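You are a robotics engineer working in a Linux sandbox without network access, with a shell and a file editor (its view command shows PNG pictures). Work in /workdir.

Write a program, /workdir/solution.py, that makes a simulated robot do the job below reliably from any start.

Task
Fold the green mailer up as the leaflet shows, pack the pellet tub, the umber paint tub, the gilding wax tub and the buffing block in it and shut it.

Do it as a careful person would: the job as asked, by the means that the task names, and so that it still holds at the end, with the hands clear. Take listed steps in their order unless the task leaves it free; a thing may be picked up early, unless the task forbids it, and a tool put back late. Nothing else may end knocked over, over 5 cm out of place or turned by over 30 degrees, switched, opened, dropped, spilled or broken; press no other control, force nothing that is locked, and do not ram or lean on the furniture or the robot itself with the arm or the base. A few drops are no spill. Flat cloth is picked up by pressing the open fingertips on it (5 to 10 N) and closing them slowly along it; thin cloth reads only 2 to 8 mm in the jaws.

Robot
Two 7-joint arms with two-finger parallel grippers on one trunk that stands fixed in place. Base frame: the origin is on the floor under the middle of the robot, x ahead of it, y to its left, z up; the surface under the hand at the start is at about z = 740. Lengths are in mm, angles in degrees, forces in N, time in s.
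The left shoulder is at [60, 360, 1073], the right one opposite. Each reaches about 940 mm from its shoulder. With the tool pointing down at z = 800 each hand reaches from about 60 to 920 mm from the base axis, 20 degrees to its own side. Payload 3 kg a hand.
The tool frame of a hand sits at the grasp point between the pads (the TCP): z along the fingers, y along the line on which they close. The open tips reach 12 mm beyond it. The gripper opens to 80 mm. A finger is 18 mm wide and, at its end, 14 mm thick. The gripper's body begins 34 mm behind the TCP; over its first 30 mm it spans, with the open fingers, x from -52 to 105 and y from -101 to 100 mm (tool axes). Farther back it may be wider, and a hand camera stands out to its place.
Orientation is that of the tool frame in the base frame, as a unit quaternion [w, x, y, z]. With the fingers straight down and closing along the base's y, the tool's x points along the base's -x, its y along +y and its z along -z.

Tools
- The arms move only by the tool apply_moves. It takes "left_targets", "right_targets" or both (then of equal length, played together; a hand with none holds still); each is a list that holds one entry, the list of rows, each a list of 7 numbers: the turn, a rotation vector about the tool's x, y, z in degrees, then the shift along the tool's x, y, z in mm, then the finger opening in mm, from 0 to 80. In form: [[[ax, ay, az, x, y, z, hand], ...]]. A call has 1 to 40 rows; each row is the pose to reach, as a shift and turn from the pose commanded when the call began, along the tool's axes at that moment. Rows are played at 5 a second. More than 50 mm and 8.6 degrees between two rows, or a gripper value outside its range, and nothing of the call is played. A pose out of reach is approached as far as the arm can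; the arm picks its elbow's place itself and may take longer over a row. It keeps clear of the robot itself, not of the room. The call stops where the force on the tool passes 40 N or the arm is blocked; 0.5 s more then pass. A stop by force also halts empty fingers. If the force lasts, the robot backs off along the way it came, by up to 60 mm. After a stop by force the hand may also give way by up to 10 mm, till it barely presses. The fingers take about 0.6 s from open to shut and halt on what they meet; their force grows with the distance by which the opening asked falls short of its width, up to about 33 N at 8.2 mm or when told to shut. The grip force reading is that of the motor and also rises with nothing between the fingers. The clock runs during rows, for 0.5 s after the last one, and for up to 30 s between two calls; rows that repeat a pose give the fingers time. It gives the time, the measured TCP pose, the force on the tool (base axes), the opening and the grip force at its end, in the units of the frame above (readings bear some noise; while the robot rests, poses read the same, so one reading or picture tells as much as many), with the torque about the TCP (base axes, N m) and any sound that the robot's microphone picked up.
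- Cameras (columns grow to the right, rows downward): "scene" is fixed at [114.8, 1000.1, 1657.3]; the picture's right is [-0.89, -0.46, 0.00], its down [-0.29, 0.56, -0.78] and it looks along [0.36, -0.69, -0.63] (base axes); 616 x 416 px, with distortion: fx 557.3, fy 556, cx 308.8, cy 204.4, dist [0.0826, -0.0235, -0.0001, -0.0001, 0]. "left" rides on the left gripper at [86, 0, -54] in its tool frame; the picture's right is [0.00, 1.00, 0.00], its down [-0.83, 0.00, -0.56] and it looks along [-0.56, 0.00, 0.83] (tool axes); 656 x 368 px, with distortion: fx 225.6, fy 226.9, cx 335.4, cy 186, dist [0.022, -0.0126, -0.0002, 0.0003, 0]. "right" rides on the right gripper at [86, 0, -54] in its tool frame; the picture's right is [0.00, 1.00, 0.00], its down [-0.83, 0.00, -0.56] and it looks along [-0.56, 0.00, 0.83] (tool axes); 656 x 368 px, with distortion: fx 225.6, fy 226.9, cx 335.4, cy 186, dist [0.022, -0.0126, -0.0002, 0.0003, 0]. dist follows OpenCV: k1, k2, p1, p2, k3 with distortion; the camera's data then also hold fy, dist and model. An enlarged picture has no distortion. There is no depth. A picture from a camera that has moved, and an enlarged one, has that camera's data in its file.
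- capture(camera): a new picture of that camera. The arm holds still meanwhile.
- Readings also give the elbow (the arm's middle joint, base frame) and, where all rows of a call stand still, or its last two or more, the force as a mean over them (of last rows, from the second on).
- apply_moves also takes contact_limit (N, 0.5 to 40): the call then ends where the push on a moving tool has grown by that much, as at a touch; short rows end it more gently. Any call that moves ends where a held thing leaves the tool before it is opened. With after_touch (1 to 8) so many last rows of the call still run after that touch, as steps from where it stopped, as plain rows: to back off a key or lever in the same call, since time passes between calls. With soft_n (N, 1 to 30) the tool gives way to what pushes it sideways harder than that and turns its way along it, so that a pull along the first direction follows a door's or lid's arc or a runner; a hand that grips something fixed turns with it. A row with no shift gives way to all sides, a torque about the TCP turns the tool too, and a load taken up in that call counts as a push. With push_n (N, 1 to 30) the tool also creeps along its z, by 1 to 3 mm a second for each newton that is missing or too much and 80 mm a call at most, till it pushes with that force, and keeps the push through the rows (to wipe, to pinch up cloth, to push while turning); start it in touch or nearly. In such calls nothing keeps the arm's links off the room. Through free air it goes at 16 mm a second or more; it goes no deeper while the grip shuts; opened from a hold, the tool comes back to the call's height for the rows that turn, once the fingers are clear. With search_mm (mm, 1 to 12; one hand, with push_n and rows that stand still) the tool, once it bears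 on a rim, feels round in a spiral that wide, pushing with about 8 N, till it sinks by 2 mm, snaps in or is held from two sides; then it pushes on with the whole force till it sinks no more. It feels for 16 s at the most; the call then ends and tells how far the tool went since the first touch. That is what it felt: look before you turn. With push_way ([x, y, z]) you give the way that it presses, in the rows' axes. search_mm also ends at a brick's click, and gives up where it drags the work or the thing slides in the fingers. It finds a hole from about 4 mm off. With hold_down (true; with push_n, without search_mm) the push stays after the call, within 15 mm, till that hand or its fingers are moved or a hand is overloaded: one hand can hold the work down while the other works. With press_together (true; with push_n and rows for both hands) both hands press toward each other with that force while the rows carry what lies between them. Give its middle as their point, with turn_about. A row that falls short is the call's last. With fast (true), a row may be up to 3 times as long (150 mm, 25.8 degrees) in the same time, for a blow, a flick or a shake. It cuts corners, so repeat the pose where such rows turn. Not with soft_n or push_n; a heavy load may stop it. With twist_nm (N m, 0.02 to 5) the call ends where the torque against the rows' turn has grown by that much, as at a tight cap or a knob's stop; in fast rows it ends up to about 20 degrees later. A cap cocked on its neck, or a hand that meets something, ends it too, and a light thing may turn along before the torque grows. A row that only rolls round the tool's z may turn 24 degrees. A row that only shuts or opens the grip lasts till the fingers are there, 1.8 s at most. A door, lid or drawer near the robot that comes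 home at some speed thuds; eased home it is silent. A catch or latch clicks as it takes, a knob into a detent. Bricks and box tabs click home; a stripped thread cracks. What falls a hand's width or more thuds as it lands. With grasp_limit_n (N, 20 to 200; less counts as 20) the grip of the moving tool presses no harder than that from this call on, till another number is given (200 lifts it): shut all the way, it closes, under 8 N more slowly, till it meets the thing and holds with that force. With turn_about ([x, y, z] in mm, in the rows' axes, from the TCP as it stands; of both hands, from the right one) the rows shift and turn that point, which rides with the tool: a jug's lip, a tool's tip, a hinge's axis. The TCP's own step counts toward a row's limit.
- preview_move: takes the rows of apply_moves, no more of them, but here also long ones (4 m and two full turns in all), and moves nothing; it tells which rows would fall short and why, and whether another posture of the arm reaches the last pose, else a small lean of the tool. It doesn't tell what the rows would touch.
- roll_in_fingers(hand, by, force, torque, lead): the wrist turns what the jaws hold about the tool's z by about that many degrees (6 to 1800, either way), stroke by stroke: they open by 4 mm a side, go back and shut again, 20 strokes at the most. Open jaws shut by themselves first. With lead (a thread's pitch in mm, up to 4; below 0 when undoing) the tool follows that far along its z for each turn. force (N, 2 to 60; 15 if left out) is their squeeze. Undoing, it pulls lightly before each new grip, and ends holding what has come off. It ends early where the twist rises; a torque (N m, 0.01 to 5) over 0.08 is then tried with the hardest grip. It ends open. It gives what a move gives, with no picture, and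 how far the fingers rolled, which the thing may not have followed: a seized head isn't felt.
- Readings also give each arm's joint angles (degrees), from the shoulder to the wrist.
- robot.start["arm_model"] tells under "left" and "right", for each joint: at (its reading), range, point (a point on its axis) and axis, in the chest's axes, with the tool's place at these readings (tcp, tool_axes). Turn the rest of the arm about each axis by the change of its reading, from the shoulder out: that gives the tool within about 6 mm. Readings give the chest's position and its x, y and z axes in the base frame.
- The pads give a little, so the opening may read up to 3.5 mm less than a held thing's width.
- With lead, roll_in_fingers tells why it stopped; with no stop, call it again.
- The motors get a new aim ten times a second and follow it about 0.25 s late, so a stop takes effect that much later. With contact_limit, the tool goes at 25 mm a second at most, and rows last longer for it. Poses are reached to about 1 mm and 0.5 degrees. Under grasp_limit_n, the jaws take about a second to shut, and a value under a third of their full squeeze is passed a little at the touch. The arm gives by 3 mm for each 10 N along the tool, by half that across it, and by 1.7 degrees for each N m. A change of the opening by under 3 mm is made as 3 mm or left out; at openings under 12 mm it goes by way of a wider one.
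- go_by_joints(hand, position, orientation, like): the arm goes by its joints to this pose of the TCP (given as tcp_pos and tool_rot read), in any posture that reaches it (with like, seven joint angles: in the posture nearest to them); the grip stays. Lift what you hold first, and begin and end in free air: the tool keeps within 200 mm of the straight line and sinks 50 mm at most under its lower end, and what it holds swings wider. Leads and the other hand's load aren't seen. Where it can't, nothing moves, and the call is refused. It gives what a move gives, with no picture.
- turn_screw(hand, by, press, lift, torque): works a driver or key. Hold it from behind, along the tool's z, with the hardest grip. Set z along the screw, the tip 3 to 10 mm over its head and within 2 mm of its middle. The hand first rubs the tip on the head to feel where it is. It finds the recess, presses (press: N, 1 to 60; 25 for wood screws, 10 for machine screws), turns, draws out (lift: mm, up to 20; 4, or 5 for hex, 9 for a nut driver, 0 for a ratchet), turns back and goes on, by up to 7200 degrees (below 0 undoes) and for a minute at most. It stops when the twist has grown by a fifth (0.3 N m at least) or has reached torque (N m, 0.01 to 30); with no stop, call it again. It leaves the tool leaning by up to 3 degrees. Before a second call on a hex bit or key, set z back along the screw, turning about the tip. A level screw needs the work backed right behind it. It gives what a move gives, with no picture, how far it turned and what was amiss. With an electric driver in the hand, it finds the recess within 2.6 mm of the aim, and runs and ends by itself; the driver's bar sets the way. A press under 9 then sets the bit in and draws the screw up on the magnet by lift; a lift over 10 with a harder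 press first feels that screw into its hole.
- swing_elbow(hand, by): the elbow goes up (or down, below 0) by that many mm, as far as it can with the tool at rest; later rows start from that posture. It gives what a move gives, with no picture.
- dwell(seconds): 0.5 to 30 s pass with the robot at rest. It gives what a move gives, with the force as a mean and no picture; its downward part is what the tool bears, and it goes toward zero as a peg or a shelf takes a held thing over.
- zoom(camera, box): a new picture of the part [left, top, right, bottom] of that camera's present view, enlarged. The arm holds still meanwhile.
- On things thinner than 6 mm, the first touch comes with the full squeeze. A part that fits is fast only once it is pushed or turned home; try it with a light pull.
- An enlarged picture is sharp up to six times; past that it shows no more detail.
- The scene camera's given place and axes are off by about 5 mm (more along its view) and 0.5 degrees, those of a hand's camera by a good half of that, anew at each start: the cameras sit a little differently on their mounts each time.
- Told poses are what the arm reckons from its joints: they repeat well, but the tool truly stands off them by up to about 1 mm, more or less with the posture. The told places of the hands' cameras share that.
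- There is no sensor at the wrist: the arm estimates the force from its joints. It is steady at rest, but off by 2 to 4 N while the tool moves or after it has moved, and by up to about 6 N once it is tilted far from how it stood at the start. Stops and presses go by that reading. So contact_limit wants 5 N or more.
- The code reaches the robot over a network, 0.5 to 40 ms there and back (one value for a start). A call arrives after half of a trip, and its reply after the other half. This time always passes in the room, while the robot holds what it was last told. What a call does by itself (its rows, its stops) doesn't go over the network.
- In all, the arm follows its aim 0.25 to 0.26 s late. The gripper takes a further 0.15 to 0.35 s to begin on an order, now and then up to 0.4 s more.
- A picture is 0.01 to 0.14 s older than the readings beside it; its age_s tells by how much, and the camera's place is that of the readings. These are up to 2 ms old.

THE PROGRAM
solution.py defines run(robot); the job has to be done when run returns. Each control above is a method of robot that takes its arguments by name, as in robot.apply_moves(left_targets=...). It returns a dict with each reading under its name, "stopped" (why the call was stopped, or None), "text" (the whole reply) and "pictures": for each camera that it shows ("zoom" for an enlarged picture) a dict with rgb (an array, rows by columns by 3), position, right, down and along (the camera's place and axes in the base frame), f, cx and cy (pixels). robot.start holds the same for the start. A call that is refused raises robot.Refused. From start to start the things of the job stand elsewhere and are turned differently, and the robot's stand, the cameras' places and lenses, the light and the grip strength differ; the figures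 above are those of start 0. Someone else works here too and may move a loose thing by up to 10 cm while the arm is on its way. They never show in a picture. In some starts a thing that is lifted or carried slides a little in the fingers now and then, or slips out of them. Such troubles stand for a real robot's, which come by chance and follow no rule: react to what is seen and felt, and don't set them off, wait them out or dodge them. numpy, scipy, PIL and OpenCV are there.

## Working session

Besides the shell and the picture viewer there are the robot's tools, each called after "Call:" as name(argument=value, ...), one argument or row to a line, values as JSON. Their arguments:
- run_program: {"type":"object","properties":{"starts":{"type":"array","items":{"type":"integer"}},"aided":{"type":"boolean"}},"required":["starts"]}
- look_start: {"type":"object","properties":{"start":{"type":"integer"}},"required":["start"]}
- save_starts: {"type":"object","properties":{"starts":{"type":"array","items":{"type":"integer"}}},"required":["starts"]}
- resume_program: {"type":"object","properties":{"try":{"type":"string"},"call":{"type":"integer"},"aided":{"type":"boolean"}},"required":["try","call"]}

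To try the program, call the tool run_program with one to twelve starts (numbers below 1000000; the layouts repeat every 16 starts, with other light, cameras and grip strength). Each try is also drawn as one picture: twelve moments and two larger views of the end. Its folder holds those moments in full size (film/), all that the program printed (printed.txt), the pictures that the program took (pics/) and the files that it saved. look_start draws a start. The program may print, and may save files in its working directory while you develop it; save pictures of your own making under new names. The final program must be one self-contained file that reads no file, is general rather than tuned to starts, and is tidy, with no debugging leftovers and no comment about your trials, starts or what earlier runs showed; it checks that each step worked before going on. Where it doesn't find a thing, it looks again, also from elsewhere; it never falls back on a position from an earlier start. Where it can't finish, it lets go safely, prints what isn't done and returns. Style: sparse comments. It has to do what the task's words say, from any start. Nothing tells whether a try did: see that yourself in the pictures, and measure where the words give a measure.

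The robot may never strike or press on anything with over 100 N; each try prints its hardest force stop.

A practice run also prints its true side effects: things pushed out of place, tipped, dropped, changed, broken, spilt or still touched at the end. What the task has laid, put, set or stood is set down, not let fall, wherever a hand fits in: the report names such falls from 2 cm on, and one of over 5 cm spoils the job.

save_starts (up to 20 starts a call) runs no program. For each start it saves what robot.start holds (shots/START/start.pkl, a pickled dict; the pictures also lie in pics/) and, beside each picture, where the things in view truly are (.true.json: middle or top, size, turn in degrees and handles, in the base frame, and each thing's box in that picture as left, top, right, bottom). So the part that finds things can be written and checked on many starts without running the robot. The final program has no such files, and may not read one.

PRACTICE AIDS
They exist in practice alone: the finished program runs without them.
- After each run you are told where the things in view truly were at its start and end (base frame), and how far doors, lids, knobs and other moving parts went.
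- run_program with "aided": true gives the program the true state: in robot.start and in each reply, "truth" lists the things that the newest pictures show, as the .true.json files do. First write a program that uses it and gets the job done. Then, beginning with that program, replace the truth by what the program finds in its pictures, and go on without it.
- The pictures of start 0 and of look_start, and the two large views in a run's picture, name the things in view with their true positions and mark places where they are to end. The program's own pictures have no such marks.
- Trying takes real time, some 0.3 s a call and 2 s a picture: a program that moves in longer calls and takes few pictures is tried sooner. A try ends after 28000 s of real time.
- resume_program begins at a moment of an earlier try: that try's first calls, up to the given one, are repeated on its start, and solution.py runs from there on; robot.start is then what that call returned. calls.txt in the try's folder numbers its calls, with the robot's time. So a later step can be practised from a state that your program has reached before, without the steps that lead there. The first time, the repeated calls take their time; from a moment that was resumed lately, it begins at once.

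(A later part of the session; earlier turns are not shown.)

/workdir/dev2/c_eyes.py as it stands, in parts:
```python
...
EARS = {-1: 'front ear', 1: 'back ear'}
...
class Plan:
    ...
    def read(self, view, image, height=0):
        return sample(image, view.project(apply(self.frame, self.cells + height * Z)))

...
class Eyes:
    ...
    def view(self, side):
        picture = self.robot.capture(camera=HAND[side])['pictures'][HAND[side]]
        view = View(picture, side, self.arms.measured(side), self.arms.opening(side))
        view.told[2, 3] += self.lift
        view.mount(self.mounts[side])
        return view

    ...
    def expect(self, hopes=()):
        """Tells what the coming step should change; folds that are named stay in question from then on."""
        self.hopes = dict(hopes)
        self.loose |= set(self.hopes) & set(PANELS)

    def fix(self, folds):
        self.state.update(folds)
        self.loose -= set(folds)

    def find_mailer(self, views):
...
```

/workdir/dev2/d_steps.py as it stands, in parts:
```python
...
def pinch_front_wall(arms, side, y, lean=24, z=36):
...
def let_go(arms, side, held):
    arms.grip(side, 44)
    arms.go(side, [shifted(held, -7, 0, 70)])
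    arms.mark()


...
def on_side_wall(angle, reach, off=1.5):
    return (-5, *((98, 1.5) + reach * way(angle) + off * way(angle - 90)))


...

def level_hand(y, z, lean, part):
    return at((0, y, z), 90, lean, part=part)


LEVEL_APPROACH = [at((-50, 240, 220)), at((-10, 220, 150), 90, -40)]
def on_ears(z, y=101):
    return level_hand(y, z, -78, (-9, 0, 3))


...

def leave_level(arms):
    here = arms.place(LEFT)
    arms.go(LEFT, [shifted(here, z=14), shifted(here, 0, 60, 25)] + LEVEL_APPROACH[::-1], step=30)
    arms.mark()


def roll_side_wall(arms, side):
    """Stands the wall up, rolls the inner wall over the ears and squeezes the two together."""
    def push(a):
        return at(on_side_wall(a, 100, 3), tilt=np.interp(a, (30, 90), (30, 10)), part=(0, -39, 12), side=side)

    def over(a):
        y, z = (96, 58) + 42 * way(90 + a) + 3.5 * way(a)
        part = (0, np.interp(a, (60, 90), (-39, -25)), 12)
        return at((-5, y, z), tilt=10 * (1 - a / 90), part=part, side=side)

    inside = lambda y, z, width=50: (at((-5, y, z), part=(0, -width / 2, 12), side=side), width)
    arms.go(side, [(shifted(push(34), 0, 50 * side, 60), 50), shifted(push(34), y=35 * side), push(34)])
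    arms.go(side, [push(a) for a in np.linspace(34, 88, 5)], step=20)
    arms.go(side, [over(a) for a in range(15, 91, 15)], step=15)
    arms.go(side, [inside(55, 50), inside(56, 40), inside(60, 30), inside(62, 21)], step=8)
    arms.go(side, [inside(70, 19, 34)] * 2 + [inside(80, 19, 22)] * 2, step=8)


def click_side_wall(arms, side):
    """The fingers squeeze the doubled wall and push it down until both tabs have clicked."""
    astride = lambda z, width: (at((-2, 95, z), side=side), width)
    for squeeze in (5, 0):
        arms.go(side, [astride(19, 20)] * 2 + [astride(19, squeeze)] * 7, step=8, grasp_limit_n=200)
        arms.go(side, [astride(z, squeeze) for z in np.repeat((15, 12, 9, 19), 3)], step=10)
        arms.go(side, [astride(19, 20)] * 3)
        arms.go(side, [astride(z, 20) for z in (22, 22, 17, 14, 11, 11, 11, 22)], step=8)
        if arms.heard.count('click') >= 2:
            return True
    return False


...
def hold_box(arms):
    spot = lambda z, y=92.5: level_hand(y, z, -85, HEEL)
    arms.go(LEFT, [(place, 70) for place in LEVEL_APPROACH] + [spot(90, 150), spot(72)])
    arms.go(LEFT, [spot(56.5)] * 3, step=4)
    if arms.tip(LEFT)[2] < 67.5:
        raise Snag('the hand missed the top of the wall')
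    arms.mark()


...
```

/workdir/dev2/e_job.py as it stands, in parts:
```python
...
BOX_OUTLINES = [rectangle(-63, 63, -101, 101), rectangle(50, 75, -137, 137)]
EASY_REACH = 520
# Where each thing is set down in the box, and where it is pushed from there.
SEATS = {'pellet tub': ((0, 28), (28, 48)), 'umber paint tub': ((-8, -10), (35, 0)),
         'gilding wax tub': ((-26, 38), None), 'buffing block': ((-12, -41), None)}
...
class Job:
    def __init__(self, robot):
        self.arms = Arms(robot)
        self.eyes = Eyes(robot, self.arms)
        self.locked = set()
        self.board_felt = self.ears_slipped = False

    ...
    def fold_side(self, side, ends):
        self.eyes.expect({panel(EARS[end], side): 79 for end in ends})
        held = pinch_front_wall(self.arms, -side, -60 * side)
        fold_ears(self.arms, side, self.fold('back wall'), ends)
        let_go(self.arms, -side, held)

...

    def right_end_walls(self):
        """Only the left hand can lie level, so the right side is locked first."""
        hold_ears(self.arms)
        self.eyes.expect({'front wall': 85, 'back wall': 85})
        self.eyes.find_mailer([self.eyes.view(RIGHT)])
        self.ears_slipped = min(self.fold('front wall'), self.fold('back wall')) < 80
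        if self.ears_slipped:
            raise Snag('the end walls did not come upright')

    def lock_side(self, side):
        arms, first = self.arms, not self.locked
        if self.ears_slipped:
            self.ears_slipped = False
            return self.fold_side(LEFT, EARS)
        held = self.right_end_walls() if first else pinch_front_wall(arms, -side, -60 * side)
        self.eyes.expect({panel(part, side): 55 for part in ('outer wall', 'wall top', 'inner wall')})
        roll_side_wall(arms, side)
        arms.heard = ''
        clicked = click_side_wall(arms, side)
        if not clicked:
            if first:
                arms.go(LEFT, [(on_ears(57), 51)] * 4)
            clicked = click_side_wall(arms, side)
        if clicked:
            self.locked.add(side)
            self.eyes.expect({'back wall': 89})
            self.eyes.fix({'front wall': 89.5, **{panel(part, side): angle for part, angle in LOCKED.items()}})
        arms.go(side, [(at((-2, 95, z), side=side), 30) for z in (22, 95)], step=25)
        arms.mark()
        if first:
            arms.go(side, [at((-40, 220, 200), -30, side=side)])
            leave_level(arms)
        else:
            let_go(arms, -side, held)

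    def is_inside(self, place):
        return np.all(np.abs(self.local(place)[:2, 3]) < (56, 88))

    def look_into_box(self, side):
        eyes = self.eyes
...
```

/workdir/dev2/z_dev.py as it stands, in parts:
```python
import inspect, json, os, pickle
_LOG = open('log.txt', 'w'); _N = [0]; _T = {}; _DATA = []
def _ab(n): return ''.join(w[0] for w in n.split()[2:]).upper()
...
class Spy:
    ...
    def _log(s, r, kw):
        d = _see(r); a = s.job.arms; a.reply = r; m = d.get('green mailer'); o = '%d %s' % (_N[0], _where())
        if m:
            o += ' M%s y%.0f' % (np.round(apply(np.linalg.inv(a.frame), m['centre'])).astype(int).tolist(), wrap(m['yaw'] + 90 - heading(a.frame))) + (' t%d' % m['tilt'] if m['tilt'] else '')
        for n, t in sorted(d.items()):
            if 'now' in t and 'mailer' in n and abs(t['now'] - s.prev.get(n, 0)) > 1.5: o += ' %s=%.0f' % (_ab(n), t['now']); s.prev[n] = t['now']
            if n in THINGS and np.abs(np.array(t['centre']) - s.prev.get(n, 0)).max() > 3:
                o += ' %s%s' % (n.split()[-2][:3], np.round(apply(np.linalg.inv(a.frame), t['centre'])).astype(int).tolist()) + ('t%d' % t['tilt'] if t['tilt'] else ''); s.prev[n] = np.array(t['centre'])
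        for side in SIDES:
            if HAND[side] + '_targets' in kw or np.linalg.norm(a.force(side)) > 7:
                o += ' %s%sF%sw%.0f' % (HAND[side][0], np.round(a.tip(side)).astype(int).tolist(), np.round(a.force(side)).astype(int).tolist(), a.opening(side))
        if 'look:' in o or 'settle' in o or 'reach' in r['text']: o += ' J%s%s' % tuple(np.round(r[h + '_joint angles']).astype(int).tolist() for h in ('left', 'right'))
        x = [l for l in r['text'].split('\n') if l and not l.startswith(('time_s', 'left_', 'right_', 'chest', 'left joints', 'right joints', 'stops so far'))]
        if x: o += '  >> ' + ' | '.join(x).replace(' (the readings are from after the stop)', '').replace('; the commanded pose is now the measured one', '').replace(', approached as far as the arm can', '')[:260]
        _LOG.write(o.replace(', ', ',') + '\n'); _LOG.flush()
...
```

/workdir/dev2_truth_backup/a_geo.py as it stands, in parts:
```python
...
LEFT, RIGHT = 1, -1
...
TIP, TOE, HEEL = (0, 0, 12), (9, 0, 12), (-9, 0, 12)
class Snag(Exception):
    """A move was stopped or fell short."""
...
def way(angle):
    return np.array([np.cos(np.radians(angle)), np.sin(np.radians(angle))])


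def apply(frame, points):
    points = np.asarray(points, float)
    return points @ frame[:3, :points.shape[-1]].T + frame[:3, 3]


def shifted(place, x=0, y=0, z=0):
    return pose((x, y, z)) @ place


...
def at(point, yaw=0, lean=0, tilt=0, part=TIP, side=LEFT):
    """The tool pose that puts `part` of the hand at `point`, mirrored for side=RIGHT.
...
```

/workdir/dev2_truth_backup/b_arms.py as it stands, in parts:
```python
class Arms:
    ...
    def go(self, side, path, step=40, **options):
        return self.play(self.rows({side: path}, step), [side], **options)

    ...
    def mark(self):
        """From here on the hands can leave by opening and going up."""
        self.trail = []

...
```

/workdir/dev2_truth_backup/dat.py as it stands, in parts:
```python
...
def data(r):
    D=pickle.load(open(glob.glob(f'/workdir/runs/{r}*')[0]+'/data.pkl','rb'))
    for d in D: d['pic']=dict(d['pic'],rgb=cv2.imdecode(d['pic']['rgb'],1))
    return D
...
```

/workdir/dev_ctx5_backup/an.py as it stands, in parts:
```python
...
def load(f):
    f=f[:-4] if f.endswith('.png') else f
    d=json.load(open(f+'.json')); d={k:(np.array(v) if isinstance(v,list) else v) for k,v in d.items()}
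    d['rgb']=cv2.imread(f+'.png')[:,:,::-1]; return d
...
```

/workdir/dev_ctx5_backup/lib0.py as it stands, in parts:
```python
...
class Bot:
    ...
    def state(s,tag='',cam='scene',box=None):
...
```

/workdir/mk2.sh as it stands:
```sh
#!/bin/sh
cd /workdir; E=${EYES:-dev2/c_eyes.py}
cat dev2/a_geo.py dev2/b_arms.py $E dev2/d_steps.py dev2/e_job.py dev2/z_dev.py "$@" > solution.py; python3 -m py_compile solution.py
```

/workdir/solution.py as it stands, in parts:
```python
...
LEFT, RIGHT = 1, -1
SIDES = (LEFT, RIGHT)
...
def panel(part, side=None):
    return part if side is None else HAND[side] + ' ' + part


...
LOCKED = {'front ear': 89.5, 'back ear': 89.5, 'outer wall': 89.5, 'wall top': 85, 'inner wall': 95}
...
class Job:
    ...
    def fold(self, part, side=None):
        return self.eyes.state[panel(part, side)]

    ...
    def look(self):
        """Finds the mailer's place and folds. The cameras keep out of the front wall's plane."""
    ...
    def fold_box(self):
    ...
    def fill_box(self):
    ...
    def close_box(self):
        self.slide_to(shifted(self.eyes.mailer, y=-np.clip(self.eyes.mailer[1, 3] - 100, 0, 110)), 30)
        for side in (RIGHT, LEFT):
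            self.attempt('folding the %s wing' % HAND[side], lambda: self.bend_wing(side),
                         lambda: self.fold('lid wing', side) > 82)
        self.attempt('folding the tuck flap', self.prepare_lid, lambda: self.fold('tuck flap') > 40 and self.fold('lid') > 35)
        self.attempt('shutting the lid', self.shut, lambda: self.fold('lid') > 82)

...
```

```bash
cd /workdir && cat > res.py <<'E'
"""res.py run call [file]: build solution.py for a resume at a look (call = the move before the captures)."""
import sys, pickle, glob, subprocess, re
run, call = glob.glob('runs/%s*' % sys.argv[1])[0], int(sys.argv[2])
D = pickle.load(open(run + '/data.pkl', 'rb'))
d = next((d for d in D if 'eyes' in d and d['call'] >= call), None) or [d for d in D if 'eyes' in d][-1]
open('dev2/q_state.py', 'w').write('\n_T.update(%r)\n_EYES = %r\n_N[0] = %d\n' % (d['truth'], d['eyes'], call) + '''
def restore(job):
    e = job.eyes; e.__dict__.update(pickle.loads(_EYES)); job.arms.frame = e.mailer; job.board_felt = bool(e.lift)
    job.locked = {s for s in SIDES if e.state[panel('wall top', s)] == LOCKED['wall top'] and panel('wall top', s) not in e.loose}
''')
subprocess.run(['./mk2.sh', 'dev2/q_state.py', sys.argv[3] if len(sys.argv) > 3 else 'dev2/r_resume.py'])
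print(run, d['call'], d['tag'])
E
cat > dev2/r_resume.py <<'E'

def DEV(job):
    restore(job); job.look()
    if len(job.locked) < 2: job.fold_box()
    if job.fold('tuck flap') < 20 and job.fold('lid wing', RIGHT) < 20: job.fill_box()
    job.close_box()
E
grep -n "EYE" runs/071_start0/log.txt | cut -c1-200; sed -n 112,122p runs/071_start0/log.txt | cut -c1-200; grep -n "^12[6-9]\|^13[0-4]" runs/071_start0/calls.txt | cut -c1-100
```

```text
24:34 EYE True 0.96 at[536.3,149.2,0.4] err[0.3,0.2,0.4]
34:44 EYE True 0.96 at[481.8,148.7,0.9] err[-1.2,0.7,-0.1]
46:57 EYE True 0.95 at[483.9,148.2,1.2] err[-0.1,0.2,0.2] FW=75/75
67:79 EYE True 0.93 at[479.2,147.6,1.7] err[0.2,0.6,-0.3] BW=79/78 FW=75/75
73:86 EYE True 0.93 at[520.3,148.6,0.3] err[0.3,0.6,0.3] BW=70/71 FW=75/75
86:100 EYE True 0.92 at[520.9,146.6,0.5] err[0.9,0.6,0.5] BW=74/74 FW=75/75 LBE=79/78 LFE=80/82
99:114 EYE True 0.93 at[519.0,148.1,0.5] err[0.0,1.1,0.5] BW=73/73 FW=75/75 LBE=82/78 LFE=83/82 RBE=81/80 RFE=79/80
115:131 EYE True 0.92 at[517.1,150.2,0.5] err[0.1,1.2,0.5] BW=72/72 FW=75/75 LBE=80/78 LFE=84/82 RBE=82/80 RFE=79/80 ROW=47/46
118:134 EYE True 0.84 at[517.9,151.3,0.2] err[0.9,2.3,0.2] BW=80/80 FW=83/85 LBE=82/77 LFE=84/80 RBE=82/80 RFE=78/80 ROW=45/46
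145:162 EYE True 0.93 at[519.5,144.5,1.1] err[0.5,1.5,0.1] BW=78/78 FW=75/82 LBE=77/66 LFE=83/66 RBE=81/80 RFE=78/80 RIW=66/70 ROW=50/50 RWT=44/37
148:165 EYE True 0.89 at[520.7,144.3,1.1] err[1.7,1.3,0.1] BW=76/76 FW=74/76 LBE=73/66 LFE=81/65 RBE=81/80 RFE=78/80 RIW=69/70 ROW=48/50 RWT=36/37
152:170 EYE True 0.91 at[520.8,142.6,0.6] err[0.8,0.6,0.6] BW=76/76 FW=74/75 LBE=68/66 LFE=81/66 RBE=82/80 RFE=78/80 RIW=78/70 ROW=49/50 RWT=39/37
166:185 EYE True 0.93 at[521.9,142.9,1.1] err[0.9,0.9,0.1] BW=71/73 FW=74/75 LBE=82/79 LFE=81/82 RBE=83/80 RFE=78/80 RIW=83/70 ROW=43/46 RWT=37/37
169:188 EYE True 0.86 at[523.8,143.3,0.6] err[1.8,2.3,-0.4] BW=85/84 FW=83/86 LBE=82/79 LFE=81/82 RBE=84/80 RFE=78/80 RIW=85/70 ROW=42/46 RWT=37/37
181:201 EYE True 0.92 at[523.9,142.1,0.5] err[0.9,0.1,0.5] BW=79/84 FW=74/86 LBE=79/77 LFE=81/81 RBE=83/80 RFE=77/80 RIW=87/70 ROW=43/44 RWT=36/37
184:204 EYE True 0.86 at[525.0,143.1,0.3] err[2.0,2.1,0.3] BW=86/86 FW=89/88 LBE=79/78 LFE=82/81 RBE=83/80 RFE=79/80 RIW=87/70 ROW=40/44 RWT=39/37
197:218 EYE True 0.91 at[525.8,140.1,-0.6] err[1.8,1.1,0.4] BW=79/86 FW=74/88 LBE=79/76 LFE=82/81 RBE=84/80 RFE=78/80 RIW=91/70 ROW=41/43 RWT=37/37
127 let_go:734 M[-2,1,1] y-0 FW=75 l[-61,60,37]F[0,-1,-1]w44
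128 let_go:735 M[-2,1,1] y-0 l[-68,59,106]F[0,0,-2]w44
129 look:1096 M[-2,1,1] y-0 RBE=80 RFE=80 ROW=46 l[-60,180,331]F[0,0,-1]w80 r[-60,-179,330]F[0,1,1]w80 J[26,-29,-20,142,-10,66,-76][38,-6,2,122,0,64,-51]
131 EYE True 0.92 at[517.1,150.2,0.5] err[0.1,1.2,0.5] BW=72/72 FW=75/75 LBE=80/78 LFE=84/82 RBE=82/80 RFE=79/80 ROW=47/46
132 hold_ears:842 M[0,-1,1] y-1 l[-2,90,77]F[0,0,-1]w76
133 hold_ears:847 M[0,-1,1] y-1 BW=80 FW=85 LBE=77 l[-1,90,64]F[1,0,10]w45
134 EYE True 0.84 at[517.9,151.3,0.2] err[0.9,2.3,0.2] BW=80/80 FW=83/85 LBE=82/77 LFE=84/80 RBE=82/80 RFE=78/80 ROW=45/46
135 roll_side_wall:868 M[0,-1,1] y-1 ROW=44 l[-1,90,64]F[1,0,10]w45 r[-6,-216,35]F[2,-2,1]w50
136 roll_side_wall:869 M[0,-1,2] y-1 RFE=89 RIW=3 ROW=85 RWT=4 l[-1,90,64]F[1,1,10]w45 r[-5,-143,94]F[-1,-2,2]w50
137 roll_side_wall:870 M[0,-1,1] y-1 RBE=96 RFE=96 RIW=21 ROW=91 RWT=70 l[-2,90,63]F[0,1,9]w45 r[-5,-78,62]F[-1,-2,4]w50
138 roll_side_wall:871 M[0,-1,1] y-1 RBE=92 RFE=90 RIW=75 l[-2,90,64]F[0,1,11]w44 r[-5,-86,22]F[0,1,3]w50
126:126 276.8 s apply_moves
127:127 278.8 s apply_moves
128:128 279.8 s apply_moves
129:129 282.9 s apply_moves
130:130 282.9 s capture
131:131 283.0 s capture
132:132 290.5 s apply_moves
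133:133 297.5 s apply_moves
134:134 297.5 s capture
```

```bash
cd /workdir && sed -i "s/abs(t\['now'\] - s.prev.get(n, 0)) > 1.5/abs(t['now'] - s.prev.get(n, 0)) > _EPS[0]/; s/^_LOG = open('log.txt', 'w');/_EPS = [1.5]; _LOG = open('log.txt', 'w');/" dev2/z_dev.py && cat > dev2/x1.py <<'E'

def DEV(job):
    restore(job); job.look(); a = job.arms; _EPS[0] = 0.6
    a.go(LEFT, [(place, 80) for place in LEVEL_APPROACH] + [on_ears(85, 150), on_ears(70)])
    for seq in (((76, 59.5), (62, 59.5), (62, 57), (50, 57), (50, 54.5), (40, 54.5), (40, 51), (46, 54)),
                ((80, 55), (66, 55), (66, 53), (54, 53), (54, 51), (44, 51), (44, 49), (38, 49), (32, 49), (38, 49), (38, 52), (38, 54)),
                ((80, 53), (60, 53), (60, 50), (44, 50), (44, 48), (36, 48), (42, 48), (42, 53))):
        a.go(LEFT, [(on_ears(70), seq[0][0])] * 3)
        for w, z in seq:
            a.go(LEFT, [(on_ears(z), w)] * 3, step=5)
        job.eyes.expect({'front wall': 88, 'back wall': 88}); job.eyes.find_mailer([job.eyes.view(RIGHT)])
        a.go(LEFT, [(on_ears(70), w)] * 2, step=5)
E
python3 res.py 071_start0 129 dev2/x1.py
```

```text
runs/071_start0 131 look
```

Call:
resume_program(
  try="071_start0",
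  call=129,
  aided=true,
)

```text
start 0: the program ran to its end; ended at 341 s after 41 calls; force stops 0; side effects: none; picture: runs/072_start0/film.png
truly, at the start (base frame, mm): green mailer middle [536.0, 149.0, 750.0], turned -90.0 degrees; pellet tub middle [684.0, 474.0, 764.0], turned 68.0 degrees; green mailer inside top [540.0, 149.0, 752.0], turned -90.0 degrees; umber paint tub middle [603.0, -212.0, 759.0], turned -1.0 degrees; gilding wax tub middle [470.0, -182.0, 760.0], turned -73.0 degrees; buffing block middle [701.0, -74.0, 760.0], turned -158.0 degrees; green mailer right inner wall middle [537.0, -43.0, 750.0], turned to -0.0 degrees (shut 90.0, open 0.0); green mailer right wall top middle [537.0, -11.0, 750.0], turned to -0.0 degrees (shut 90.0, open 0.0); green mailer left front ear middle [449.0, 270.0, 750.0], turned to -0.0 degrees (shut 90.0, open 0.0); green mailer right outer wall middle [536.0, 21.0, 750.0], turned to 0.0 degrees (shut 90.0, open 0.0); green mailer left outer wall middle [535.0, 276.0, 750.0], turned to 0.0 degrees (shut 90.0, open 0.0); green mailer left wall top middle [535.0, 309.0, 750.0], turned to -0.0 degrees (shut 90.0, open 0.0); green mailer front wall middle [448.0, 148.0, 750.0], turned to 0.0 degrees (shut 90.0, open 0.0); green mailer left inner wall middle [535.0, 341.0, 750.0], turned to -0.0 degrees (shut 90.0, open 0.0); green mailer right back ear middle [623.0, 28.0, 750.0], turned to 0.0 degrees (shut 90.0, open 0.0); green mailer right front ear middle [450.0, 27.0, 750.0], turned to -0.0 degrees (shut 90.0, open 0.0)
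truly, at the end (base frame, mm): green mailer middle [503.0, 147.0, 750.0], turned -88.0 degrees; pellet tub middle [684.0, 474.0, 764.0], turned 68.0 degrees; green mailer inside top [507.0, 147.0, 752.0], turned -88.0 degrees; umber paint tub middle [603.0, -213.0, 758.0], turned -1.0 degrees; gilding wax tub middle [437.0, -176.0, 760.0], turned -73.0 degrees; buffing block middle [702.0, -74.0, 760.0], turned -158.0 degrees; green mailer left back ear middle [538.0, 252.0, 783.0], turned to 71.7 degrees (shut 90.0, open 0.0); green mailer left front ear middle [457.0, 246.0, 784.0], turned to 76.0 degrees (shut 90.0, open 0.0); green mailer left lid wing middle [581.0, 259.0, 865.0], turned to -1.0 degrees (shut 90.0, open 0.0); green mailer left outer wall middle [497.0, 274.0, 751.0], turned to 0.0 degrees (shut 90.0, open 0.0); green mailer left wall top middle [496.0, 307.0, 751.0], turned to -0.0 degrees (shut 90.0, open 0.0); green mailer left inner wall middle [494.0, 338.0, 751.0], turned to 0.0 degrees (shut 90.0, open 0.0); green mailer back wall middle [567.0, 150.0, 779.0], turned to 78.5 degrees (shut 90.0, open 0.0); green mailer lid middle [585.0, 150.0, 864.0], turned to -0.2 degrees (shut 90.0, open 0.0); green mailer front wall middle [436.0, 144.0, 778.0], turned to 75.0 degrees (shut 90.0, open 0.0); packing board middle [628.0, 149.0, 744.0], turned -90.0 degrees
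truly, parts that move: green mailer right inner wall turns from 90 (shut) to 0 (open) degrees: -0 at the start, -0 to 5.6 on the way, 1.4 at the end; green mailer right wall top turns from 90 (shut) to 0 (open) degrees: -0 at the start, -0.1 to 6.3 on the way, 1.4 at the end; green mailer left front ear turns from 90 (shut) to 0 (open) degrees: -0 at the start, -0 to 140.2 on the way, 76 at the end; green mailer right outer wall turns from 90 (shut) to 0 (open) degrees: 0 at the start, -0.2 to 87 on the way, 45.9 at the end; green mailer left outer wall turns from 90 (shut) to 0 (open) degrees: 0 at the start, 0 to 0.7 on the way, 0 at the end; green mailer left wall top turns from 90 (shut) to 0 (open) degrees: -0 at the start, -0 to -0 on the way, -0 at the end; green mailer front wall turns from 90 (shut) to 0 (open) degrees: 0 at the start, 0 to 127.4 on the way, 75 at the end; green mailer left inner wall turns from 90 (shut) to 0 (open) degrees: -0 at the start, -0 to -0 on the way, 0 at the end
DONE
```

```bash
cd /workdir && cut -c1-170 runs/072_start0/log.txt
```

```text
130 look:1096 M[-2,1,1] y-0 buf[181,-224,11] wax[-85,-322,11] LBE=78 LFE=82 RFE=80 ROW=46 pel[168,325,15] pai[81,-362,10]t20 l[-60,180,330]F[1,0,-1]w80 r[-60,-181,330]F[-
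132 EYE True 0.92 at[517.2,149.9,0.5] err[0.2,0.9,0.5] BW=72/72 FW=75/75 LBE=81/78 LFE=85/82 RBE=81/80 RFE=79/80 ROW=47/46
133 DEV:1467 M[0,-1,1] y-1 BW=72 FW=75 l[0,91,77]F[1,0,2]w80
134 DEV:1471 M[0,-1,1] y-1 l[0,90,77]F[1,-1,1]w76
135 DEV:1473 M[0,-1,1] y-1 FW=76 l[0,90,68]F[1,0,7]w76
136 DEV:1473 M[0,-1,1] y-1 BW=78 FW=80 LFE=81 l[1,91,66]F[1,0,4]w62
137 DEV:1473 M[0,-1,1] y-1 l[1,91,66]F[1,1,10]w61
138 DEV:1473 M[0,-1,1] y-1 BW=83 FW=84 l[0,91,65]F[0,0,6]w50
139 DEV:1473 M[0,-1,1] y-1 FW=85 l[1,90,64]F[-2,0,13]w50
140 DEV:1473 M[0,-1,1] y-1 BW=88 FW=89 l[0,90,63]F[1,0,5]w40
141 DEV:1473 M[0,-1,1] y-1 FW=90 l[1,91,62]F[-2,0,14]w40
142 DEV:1473 M[0,-1,1] y-1 BW=84 FW=86 l[1,90,64]F[1,-1,10]w46
143 EYE True 0.84 at[517.5,151.3,0.2] err[0.5,2.3,0.2] BW=84/84 FW=85/86 LBE=82/78 LFE=85/82 RBE=82/80 RFE=79/80 ROW=42/46
144 DEV:1475 M[0,-1,1] y-1 BW=78 FW=75 l[0,90,76]F[-1,-1,0]w46
145 DEV:1471 M[0,-1,1] y-1 l[0,90,76]F[-1,-1,0]w80
146 DEV:1473 M[0,-1,1] y-1 FW=78 LBE=77 LFE=80 l[3,91,67]F[2,0,17]w79
147 DEV:1473 M[0,-1,1] y-1 BW=85 FW=84 LBE=76 LFE=79 l[2,91,65]F[2,0,11]w66
148 DEV:1473 M[0,-1,1] y-1 FW=85 l[2,91,65]F[2,1,17]w66
149 DEV:1473 M[0,-1,1] y-1 BW=92 FW=90 LBE=76 l[1,91,62]F[1,0,9]w54
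150 DEV:1473 M[0,-1,1] y-1 FW=91 LFE=79 l[2,91,62]F[1,0,16]w53
151 DEV:1473 M[-2,-1,1] y0 l[2,91,61]F[2,1,12]w44
152 DEV:1473 M[-2,-1,1] y0 l[2,91,61]F[2,-1,19]w44
153 DEV:1473 M[-3,-1,1] y0 FW=92 l[2,91,60]F[2,0,15]w38
154 DEV:1473 M[-6,-1,1] y0 FW=79 l[3,91,60]F[5,1,14]w33
155 DEV:1473 M[-6,-1,1] y0 BW=88 FW=73 LBE=76 l[4,91,62]F[2,-2,4]w38
156 DEV:1473 M[-6,-1,1] y0 BW=90 FW=72 l[3,91,62]F[3,-1,11]w38
157 DEV:1473 M[-6,-1,1] y0 LBE=76 LFE=78 l[2,91,62]F[2,0,8]w38
158 EYE True 0.86 at[512.1,150.7,1.0] err[1.1,1.7,0.0] BW=90/90 FW=71/72 LBE=82/76 LFE=84/78 RBE=83/80 RFE=78/80 ROW=41/46
159 DEV:1475 M[-7,-1,1] y0 BW=78 l[0,90,76]F[0,-1,1]w38
160 DEV:1471 M[-7,-1,1] y0 l[0,90,76]F[0,-1,1]w80
161 DEV:1473 M[-7,-1,1] y0 BW=78 FW=75 l[3,91,65]F[1,2,19]w80
162 DEV:1473 M[-7,-1,1] y0 BW=88 FW=84 LBE=74 LFE=76 LLW=-2 l[2,91,63]F[1,1,13]w60
163 DEV:1473 M[-7,-1,1] y0 FW=85 l[2,91,63]F[-2,1,22]w60
164 DEV:1473 M[-9,-1,1] y1 BW=92 FW=76 LBE=73 l[3,91,62]F[3,1,18]w44
165 DEV:1473 M[-9,-1,1] y1 l[3,91,62]F[3,1,21]w44
166 DEV:1473 M[-12,-2,1] y1 FW=75 l[4,91,62]F[5,0,21]w37
167 DEV:1473 M[-12,-1,1] y1 BW=87 LLW=-1 l[5,92,63]F[0,-1,2]w42
168 DEV:1473 M[-12,-1,1] y1 BW=91 LBE=72 LLW=-3 l[1,92,63]F[2,2,6]w42
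169 EYE True 0.86 at[506.2,150.2,1.8] err[1.2,1.2,-0.2] BW=91/91 FW=74/75 LBE=83/72 LFE=84/76 RBE=85/80 RFE=78/80 ROW=40/46
170 DEV:1475 M[-14,-3,1] y1 BW=78 LLW=-1 l[0,90,76]F[0,-2,1]w42
```

```bash
cd /workdir && python3 - <<'E'
s = open('dev2/d_steps.py').read()
a = s.index('def level_hand'); b = s.index('def leave_level')
s = s[:a] + '''def level_hand(point, lean, part):
    return at(point, 90, lean, part=part)


LEVEL_APPROACH = [at((-50, 240, 220)), at((-10, 220, 150), 90, -40)]


def on_ears(x, z, y=101):
    return level_hand((x, y, z), -78, (-9, 0, 3))


def reach_over_ears(arms, x):
    arms.go(LEFT, [(place, 80) for place in LEVEL_APPROACH] + [on_ears(x, 85, 150), on_ears(x, 70)])
    arms.mark()


def draw_ears(arms, walls, by):
    """The left fingers lie on the top edges of two ears; a millimetre of their travel turns an end wall by a degree."""
    place, opening = arms.goal[LEFT]
    x = apply(np.linalg.inv(arms.frame) @ place, TIP)[0]
    z = np.interp(np.mean(walls + by / 2), (76, 84, 90), (55.5, 54, 51.5))
    drawn = on_ears(x + (by[0] - by[1]) / 2, z), np.clip(opening - sum(by), 30, 80)
    arms.go(LEFT, [on_ears(x, z)] * 3 + [drawn] * 3, step=5)


''' + s[b:]
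s = s.replace("spot = lambda z, y=92.5: level_hand(y, z, -85, HEEL)", "spot = lambda z, y=92.5: level_hand((0, y, z), -85, HEEL)")
a = s.index('def roll_side_wall'); b = s.index('def click_side_wall')
s = s[:a] + '''def roll_side_wall(arms, side, curled):
    """Stands the wall up and rolls the inner wall over the ears; one that is curled already is taken lower down."""
    def push(a):
        if curled:
            return at(on_side_wall(a, 46, 2), tilt=np.interp(a, (45, 90), (44, 20)), part=(0, 40, 12), side=side)
        return at(on_side_wall(a, 100, 3), tilt=np.interp(a, (30, 90), (30, 10)), part=(0, -39, 12), side=side)

    def over(a):
        y, z = (96, 58) + 42 * way(90 + a) + 3.5 * way(a)
        part = (0, np.interp(a, (60, 90), (-39, -25)), 12)
        return at((-5, y, z), tilt=10 * (1 - a / 90), part=part, side=side)

    inside = lambda y, z, width=50, tilt=0: (at((-5, y, z), tilt=tilt, part=(0, -width / 2, 12), side=side), width)
    if curled:
        arms.go(side, [(shifted(push(30), z=80), 80), shifted(push(30), 0, 8 * side, 8), push(34)], step=25)
    else:
        arms.go(side, [(shifted(push(34), 0, 50 * side, 60), 50), shifted(push(34), y=35 * side), push(34)])
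    arms.go(side, [push(a) for a in np.linspace(34, 88, 5)], step=20)
    arms.go(side, [inside(54, 63, 50, 20)] * 2 if curled else [over(a) for a in range(15, 91, 15)], step=15)
    arms.go(side, [inside(55, 50), inside(56, 40), inside(60, 30), inside(62, 21)], step=8)
    arms.go(side, [inside(70, 19, 34)] * 2 + [inside(80, 19, 22)] * 2, step=8)


''' + s[b:]
open('dev2/d_steps.py', 'w').write(s)

s = open('dev2/e_job.py').read()
a = s.index('    def right_end_walls'); b = s.index('    def is_inside')
s = s[:a] + '''    def right_end_walls(self):
        """Until one side is locked the end walls lean out, and their ears would prop the side wall open."""
        names = ('front wall', 'back wall')
        walls = np.array([self.fold(name) for name in names])
        reach_over_ears(self.arms, (walls[0] - walls[1]) / 2)
        for slack in (0, 1.5, 1.5, 2, 2, 3):
            by = np.clip(UPRIGHT - walls, -4, 7)
            if abs(by).max() < slack:
                return
            draw_ears(self.arms, walls, by)
            self.eyes.expect(zip(names, walls + by))
            self.eyes.find_mailer([self.eyes.view(RIGHT)])
            walls = np.array([self.fold(name) for name in names])
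        raise Snag('the end walls did not come upright')

    def lock_side(self, side):
        """Only the left hand can lie level on the ears, so the right side is locked first."""
        arms, first = self.arms, not self.locked
        if first and self.ears_strained:
            self.ears_strained = False
            return self.fold_side(LEFT, EARS)
        self.ears_strained = True
        curled = self.fold('wall top', side) + self.fold('inner wall', side) > 70
        held = self.right_end_walls() if first else pinch_front_wall(arms, -side, -60 * side)
        self.eyes.expect({panel(part, side): 55 for part in ('outer wall', 'wall top', 'inner wall')})
        roll_side_wall(arms, side, curled)
        if click_side_wall(arms, side):
            self.locked.add(side)
            self.eyes.expect({'back wall': 89})
            self.eyes.fix({'front wall': 89.5, **{panel(part, side): angle for part, angle in LOCKED.items()}})
        arms.go(side, [(at((-2, 95, z), side=side), 30) for z in (22, 95)], step=25)
        arms.mark()
        if first:
            arms.go(side, [at((-40, 220, 200), -30, side=side)])
            leave_level(arms)
        else:
            let_go(arms, -side, held)

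''' + s[b:]
s = s.replace('self.board_felt = self.ears_slipped = False', 'self.board_felt = self.ears_strained = False').replace("EASY_REACH = 520\n", "EASY_REACH = 520\nUPRIGHT = 88\n")
open('dev2/e_job.py', 'w').write(s)
s = open('dev2/d_steps.py').read()
s = s.replace("""    for squeeze in (5, 0):
""", """    arms.heard = ''
    for squeeze in (5, 0, 5):
""")
open('dev2/d_steps.py', 'w').write(s)
E
cat > dev2/x1.py <<'E'

def DEV(job):
    restore(job); job.look(); a = job.arms; _EPS[0] = 0.6; e = job.eyes
    job.right_end_walls()
    keep = dict(e.state)
    for p in ((-60, 180, 330), (0, 190, 230), (30, 190, 250), (40, 180, 330), (170, 180, 300), (-60, 180, 330)):
        a.go(RIGHT, [at(p, -90, side=RIGHT)]); e.state = dict(keep); e.expect({'front wall': 85, 'back wall': 85}); e.find_mailer([e.view(RIGHT)])
    _EPS[0] = 1.5
    roll_side_wall(a, RIGHT, False); print(click_side_wall(a, RIGHT))
E
python3 res.py 071_start0 129 dev2/x1.py
```

```text
runs/071_start0 131 look
```

Call:
resume_program(
  try="071_start0",
  call=129,
  aided=true,
)

```text
start 0: the program ran to its end; ended at 350 s after 39 calls; force stops 0; side effects: kit box left front ear is still touched; kit box left back ear is still touched; picture: runs/073_start0/film.png
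truly, at the start (base frame, mm): green mailer middle [536.0, 149.0, 750.0], turned -90.0 degrees; pellet tub middle [684.0, 474.0, 764.0], turned 68.0 degrees; green mailer inside top [540.0, 149.0, 752.0], turned -90.0 degrees; umber paint tub middle [603.0, -212.0, 759.0], turned -1.0 degrees; gilding wax tub middle [470.0, -182.0, 760.0], turned -73.0 degrees; buffing block middle [701.0, -74.0, 760.0], turned -158.0 degrees; green mailer right inner wall middle [537.0, -43.0, 750.0], turned to -0.0 degrees (shut 90.0, open 0.0); green mailer right wall top middle [537.0, -11.0, 750.0], turned to -0.0 degrees (shut 90.0, open 0.0); green mailer left front ear middle [449.0, 270.0, 750.0], turned to -0.0 degrees (shut 90.0, open 0.0); green mailer right outer wall middle [536.0, 21.0, 750.0], turned to 0.0 degrees (shut 90.0, open 0.0); green mailer left outer wall middle [535.0, 276.0, 750.0], turned to 0.0 degrees (shut 90.0, open 0.0); green mailer left wall top middle [535.0, 309.0, 750.0], turned to -0.0 degrees (shut 90.0, open 0.0); green mailer front wall middle [448.0, 148.0, 750.0], turned to 0.0 degrees (shut 90.0, open 0.0); green mailer left inner wall middle [535.0, 341.0, 750.0], turned to -0.0 degrees (shut 90.0, open 0.0); green mailer right back ear middle [623.0, 28.0, 750.0], turned to 0.0 degrees (shut 90.0, open 0.0); green mailer right front ear middle [450.0, 27.0, 750.0], turned to -0.0 degrees (shut 90.0, open 0.0)
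truly, at the end (base frame, mm): green mailer middle [518.0, 151.0, 750.0], turned -89.0 degrees; pellet tub middle [684.0, 474.0, 764.0], turned 68.0 degrees; green mailer inside top [522.0, 151.0, 752.0], turned -89.0 degrees; umber paint tub middle [603.0, -213.0, 758.0], turned -1.0 degrees; gilding wax tub middle [437.0, -175.0, 760.0], turned -73.0 degrees; buffing block middle [702.0, -74.0, 760.0], turned -158.0 degrees; green mailer right inner wall middle [520.0, 59.0, 781.0], turned to 98.7 degrees (shut 90.0, open 0.0); green mailer right outer wall middle [520.0, 52.0, 780.0], turned to 89.6 degrees (shut 90.0, open 0.0); green mailer right wall top middle [520.0, 56.0, 809.0], turned to 80.5 degrees (shut 90.0, open 0.0); green mailer right front ear middle [488.0, 55.0, 778.0], turned to 89.5 degrees (shut 90.0, open 0.0); green mailer right back ear middle [554.0, 56.0, 779.0], turned to 89.5 degrees (shut 90.0, open 0.0); green mailer left back ear middle [551.0, 253.0, 779.0], turned to 75.6 degrees (shut 90.0, open 0.0); green mailer left front ear middle [484.0, 249.0, 778.0], turned to 80.3 degrees (shut 90.0, open 0.0); green mailer left outer wall middle [516.0, 278.0, 751.0], turned to 0.8 degrees (shut 90.0, open 0.0); green mailer left lid wing middle [580.0, 260.0, 867.0], turned to -0.3 degrees (shut 90.0, open 0.0); green mailer left wall top middle [515.0, 311.0, 751.0], turned to -0.0 degrees (shut 90.0, open 0.0)
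truly, parts that move: green mailer right inner wall turns from 90 (shut) to 0 (open) degrees: -0 at the start, -0 to 111.1 on the way, 98.7 at the end; green mailer right wall top turns from 90 (shut) to 0 (open) degrees: -0 at the start, -0 to 99.3 on the way, 80.5 at the end; green mailer left front ear turns from 90 (shut) to 0 (open) degrees: -0 at the start, -0 to 84.9 on the way, 80.3 at the end; green mailer right outer wall turns from 90 (shut) to 0 (open) degrees: 0 at the start, 0 to 90.4 on the way, 89.6 at the end; green mailer left outer wall turns from 90 (shut) to 0 (open) degrees: 0 at the start, 0 to 0.9 on the way, 0.8 at the end; green mailer left wall top turns from 90 (shut) to 0 (open) degrees: -0 at the start, -0 to -0 on the way, -0 at the end; green mailer front wall turns from 90 (shut) to 0 (open) degrees: 0 at the start, 0 to 90.4 on the way, 89.9 at the end; green mailer left inner wall turns from 90 (shut) to 0 (open) degrees: -0 at the start, -0 to -0 on the way, 0 at the end
True
DONE
```

```bash
cd /workdir && cut -c1-170 $(ls -d runs/* | tail -1)/log.txt
```

```text
130 look:1106 M[-2,1,1] y-0 buf[181,-224,11] wax[-85,-322,11] LBE=78 LFE=82 RFE=80 ROW=46 pel[168,325,15] pai[81,-362,10]t20 l[-60,180,330]F[1,0,-2]w80 r[-59,-182,330]F[-
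132 EYE True 0.92 at[517.2,150.2,0.5] err[0.2,1.2,0.5] BW=72/72 FW=75/75 LBE=82/78 LFE=84/82 RBE=81/80 RFE=78/80 ROW=47/46
133 reach_over_ears:841 M[0,-1,1] y-0 BW=72 FW=75 l[2,91,76]F[1,0,1]w80
134 draw_ears:851 M[0,-1,1] y-0 BW=78 FW=83 LBE=77 LFE=81 L=-1 l[2,91,66]F[-1,1,13]w66
135 EYE True 0.87 at[517.3,151.3,0.3] err[0.3,2.3,0.3] BW=78/78 FW=82/83 LBE=87/77 LFE=84/81 RBE=82/80 RFE=79/80 ROW=46/46
136 draw_ears:851 M[0,-1,1] y-0 BW=86 FW=89 l[2,91,64]F[-1,1,10]w52
137 EYE True 0.86 at[518.2,151.6,0.1] err[1.2,2.6,0.1] BW=85/86 FW=88/89 LBE=84/77 LFE=83/81 RBE=83/80 RFE=77/80 ROW=43/46
138 draw_ears:851 M[0,-1,1] y-0 BW=88 FW=90 l[1,91,62]F[1,1,11]w49
139 EYE True 0.83 at[518.7,151.7,-0.1] err[1.7,2.7,-0.1] BW=88/88 FW=88/90 LBE=83/77 LFE=82/81 RBE=84/80 RFE=77/80 ROW=43/46
140 DEV:1483 M[0,-1,1] y-0 l[1,91,62]F[1,0,11]w49 r[-60,-180,330]F[0,0,0]w80
141 EYE True 0.85 at[519.4,151.4,-0.2] err[2.4,2.4,-0.2] BW=88/88 FW=88/90 LBE=83/77 LFE=82/81 RBE=85/80 RFE=76/80 ROW=43/46
142 DEV:1483 M[0,-1,1] y-0 RLW=1 l[1,91,63]F[1,0,12]w49 r[-1,-190,231]F[-1,-1,0]w80
143 EYE True 0.87 at[517.7,151.6,0.4] err[0.7,2.6,0.4] BW=88/88 FW=89/90 LBE=81/77 LFE=83/81 RBE=85/80 RFE=75/80 ROW=41/46
144 DEV:1483 M[0,-1,1] y-0 LFE=82 l[1,91,62]F[2,0,11]w49 r[29,-189,251]F[-1,1,1]w80
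145 EYE True 0.80 at[516.2,149.9,0.5] err[-0.8,0.9,0.5] BW=88/88 FW=91/90 LBE=82/78 LFE=82/82 RBE=83/80 RFE=78/80 ROW=42/46
146 DEV:1483 M[0,-1,1] y-0 l[1,91,62]F[2,0,12]w49 r[39,-179,330]F[-1,0,0]w80
147 EYE True 0.75 at[516.5,148.0,0.2] err[-0.5,-1.0,0.2] BW=88/88 FW=91/90 LBE=83/78 LFE=82/82 RBE=84/80 RFE=78/80 ROW=40/46
148 DEV:1483 M[0,-1,1] y-0 LBE=78 l[1,91,63]F[0,1,12]w49 r[168,-178,301]F[-1,0,2]w80
149 EYE True 0.88 at[516.1,148.5,0.9] err[-0.9,-0.5,0.9] BW=88/88 FW=90/90 LBE=83/78 LFE=82/82 RBE=84/80 RFE=77/80 ROW=44/46
150 DEV:1483 M[0,-1,1] y-0 l[1,91,63]F[1,1,11]w49 r[-61,-179,330]F[0,-1,0]w80
151 EYE True 0.85 at[518.7,151.8,0.1] err[1.7,2.8,0.1] BW=88/88 FW=89/90 LBE=83/78 LFE=81/82 RBE=85/80 RFE=75/80 ROW=42/46
152 roll_side_wall:876 M[0,-1,1] y-0 ROW=43 l[1,90,63]F[1,0,12]w49 r[-5,-216,36]F[1,1,2]w50
153 roll_side_wall:877 M[0,-1,2] y-0 RFE=89 RIW=3 ROW=86 RWT=4 l[1,90,63]F[1,1,12]w49 r[-6,-142,94]F[0,-1,1]w50
154 roll_side_wall:878 M[0,-1,1] y-0 RBE=90 RIW=11 ROW=90 RWT=79 l[1,90,63]F[-1,0,11]w49 r[-6,-78,62]F[0,-2,3]w50
155 roll_side_wall:879 M[0,-1,1] y-0 RIW=41 RWT=99 l[1,90,63]F[-1,0,11]w49 r[-6,-86,22]F[0,3,2]w50
156 roll_side_wall:880 M[0,0,1] y1 LBE=81 LFE=85 RIW=62 l[1,90,63]F[0,0,11]w49 r[-5,-88,20]F[1,3,2]w24
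157 click_side_wall:888 M[1,-3,1] y1 LBE=77 LFE=78 RIW=89 RWT=78 l[1,89,62]F[1,-2,9]w49 r[-3,-93,22]F[-3,-1,5]w17
158 click_side_wall:889 M[2,-3,1] y1 RIW=94 RWT=75 l[1,90,62]F[1,-1,9]w49 r[-3,-94,22]F[-3,-1,5]w16
159 click_side_wall:890 M[2,-1,1] y1 l[1,90,62]F[0,-1,11]w49 r[-2,-94,22]F[-1,1,0]w21
160 click_side_wall:891 M[1,-1,2] y1 RIW=91 RWT=77 l[1,90,62]F[0,-2,12]w49 r[-3,-93,22]F[1,1,-1]w20
161 click_side_wall:888 M[1,0,1] y1 LFE=80 RIW=111 RWT=69 l[1,90,62]F[1,-1,10]w49 r[-3,-95,20]F[-1,-2,2]w9
162 click_side_wall:889 M[1,1,1] y1 l[1,90,62]F[1,0,10]w49 r[-2,-94,20]F[0,-3,3]w9
163 click_side_wall:890 M[1,1,1] y1 RIW=102 RWT=70 l[1,90,62]F[1,0,10]w49 r[-3,-94,20]F[-1,1,0]w20
164 click_side_wall:891 M[1,0,2] y1 t1 RIW=95 RWT=75 l[1,90,62]F[1,-1,10]w49 r[-3,-93,23]F[-2,1,-1]w20
165 click_side_wall:888 M[2,0,1] y1 LBE=75 RIW=110 RWT=70 l[1,90,62]F[1,-1,10]w49 r[-3,-95,20]F[-2,-3,2]w9
166 click_side_wall:889 M[1,1,2] y1 RIW=100 RWT=80 l[1,91,62]F[1,0,10]w49 r[-3,-94,19]F[0,-2,1]w9  >> heard: click,click
167 click_side_wall:890 M[1,1,1] y1 l[1,90,62]F[0,0,10]w49 r[-3,-94,20]F[0,0,1]w21
168 click_side_wall:891 M[1,1,1] y1 l[1,90,62]F[1,-1,10]w49 r[-2,-94,23]F[-1,0,0]w21
```

```bash
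cd /workdir && cat > dev2/x1.py <<'E'

def DEV(job):
    restore(job); a = job.arms; _EPS[0] = 0.6; side = RIGHT
    astride = lambda z, width: (at((-2, 95, z), side=side), width)
    for z, w in ((19, 20), (21, 0), (23, 0), (19, 14), (12, 14), (12, 5), (9, 5), (9, 14), (9, 0), (19, 0), (19, 20)):
        a.go(side, [astride(z, w)] * 5, step=8, grasp_limit_n=200)
E
grep -n "^15[4-8]" runs/073_start0/calls.txt; python3 res.py 071_start0 129 dev2/x1.py
```

```text
154:154 316.9 s apply_moves
155:155 319.1 s apply_moves
156:156 320.4 s apply_moves
157:157 323.6 s apply_moves
158:158 326.5 s apply_moves
runs/071_start0 131 look
```

Call:
resume_program(
  try="073_start0",
  call=156,
  aided=true,
)

```text
start 0: the program ran to its end; ended at 339 s after 11 calls; force stops 0; side effects: kit box left front ear is still touched; kit box left back ear is still touched; picture: runs/074_start0/film.png
truly, at the start (base frame, mm): green mailer middle [536.0, 149.0, 750.0], turned -90.0 degrees; pellet tub middle [684.0, 474.0, 764.0], turned 68.0 degrees; green mailer inside top [540.0, 149.0, 752.0], turned -90.0 degrees; umber paint tub middle [603.0, -212.0, 759.0], turned -1.0 degrees; gilding wax tub middle [470.0, -182.0, 760.0], turned -73.0 degrees; buffing block middle [701.0, -74.0, 760.0], turned -158.0 degrees; green mailer right inner wall middle [537.0, -43.0, 750.0], turned to -0.0 degrees (shut 90.0, open 0.0); green mailer right wall top middle [537.0, -11.0, 750.0], turned to -0.0 degrees (shut 90.0, open 0.0); green mailer left front ear middle [449.0, 270.0, 750.0], turned to -0.0 degrees (shut 90.0, open 0.0); green mailer right outer wall middle [536.0, 21.0, 750.0], turned to 0.0 degrees (shut 90.0, open 0.0); green mailer left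 outer wall middle [535.0, 276.0, 750.0], turned to 0.0 degrees (shut 90.0, open 0.0); green mailer left wall top middle [535.0, 309.0, 750.0], turned to -0.0 degrees (shut 90.0, open 0.0); green mailer front wall middle [448.0, 148.0, 750.0], turned to 0.0 degrees (shut 90.0, open 0.0); green mailer left inner wall middle [535.0, 341.0, 750.0], turned to -0.0 degrees (shut 90.0, open 0.0); green mailer right back ear middle [623.0, 28.0, 750.0], turned to 0.0 degrees (shut 90.0, open 0.0); green mailer right front ear middle [450.0, 27.0, 750.0], turned to -0.0 degrees (shut 90.0, open 0.0)
truly, at the end (base frame, mm): green mailer middle [520.0, 146.0, 750.0], turned -89.0 degrees; pellet tub middle [684.0, 474.0, 764.0], turned 68.0 degrees; green mailer inside top [524.0, 146.0, 752.0], turned -89.0 degrees; umber paint tub middle [603.0, -213.0, 758.0], turned -1.0 degrees; gilding wax tub middle [437.0, -175.0, 760.0], turned -73.0 degrees; buffing block middle [702.0, -74.0, 760.0], turned -158.0 degrees; green mailer right inner wall middle [522.0, 54.0, 781.0], turned to 101.4 degrees (shut 90.0, open 0.0); green mailer right outer wall middle [522.0, 47.0, 780.0], turned to 89.7 degrees (shut 90.0, open 0.0); green mailer right front ear middle [490.0, 50.0, 778.0], turned to 89.5 degrees (shut 90.0, open 0.0); green mailer right wall top middle [522.0, 51.0, 809.0], turned to 77.7 degrees (shut 90.0, open 0.0); green mailer right back ear middle [555.0, 52.0, 778.0], turned to 89.5 degrees (shut 90.0, open 0.0); green mailer left front ear middle [484.0, 248.0, 778.0], turned to 71.8 degrees (shut 90.0, open 0.0); green mailer left back ear middle [552.0, 250.0, 778.0], turned to 70.4 degrees (shut 90.0, open 0.0); green mailer left outer wall middle [517.0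, 273.0, 751.0], turned to 0.6 degrees (shut 90.0, open 0.0); green mailer left lid wing middle [577.0, 256.0, 867.0], turned to -0.3 degrees (shut 90.0, open 0.0); green mailer left inner wall middle [515.0, 337.0, 751.0], turned to 0.0 degrees (shut 90.0, open 0.0)
truly, parts that move: green mailer right inner wall turns from 90 (shut) to 0 (open) degrees: -0 at the start, -0 to 109.6 on the way, 101.4 at the end; green mailer right wall top turns from 90 (shut) to 0 (open) degrees: -0 at the start, -0 to 99.3 on the way, 77.7 at the end; green mailer left front ear turns from 90 (shut) to 0 (open) degrees: -0 at the start, -0 to 84.9 on the way, 71.8 at the end; green mailer right outer wall turns from 90 (shut) to 0 (open) degrees: 0 at the start, 0 to 90.4 on the way, 89.7 at the end; green mailer left outer wall turns from 90 (shut) to 0 (open) degrees: 0 at the start, 0 to 0.6 on the way, 0.6 at the end; green mailer left wall top turns from 90 (shut) to 0 (open) degrees: -0 at the start, -0 to -0 on the way, -0 at the end; green mailer front wall turns from 90 (shut) to 0 (open) degrees: 0 at the start, 0 to 90.4 on the way, 89.9 at the end; green mailer left inner wall turns from 90 (shut) to 0 (open) degrees: -0 at the start, -0 to -0 on the way, 0 at the end
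DONE
```

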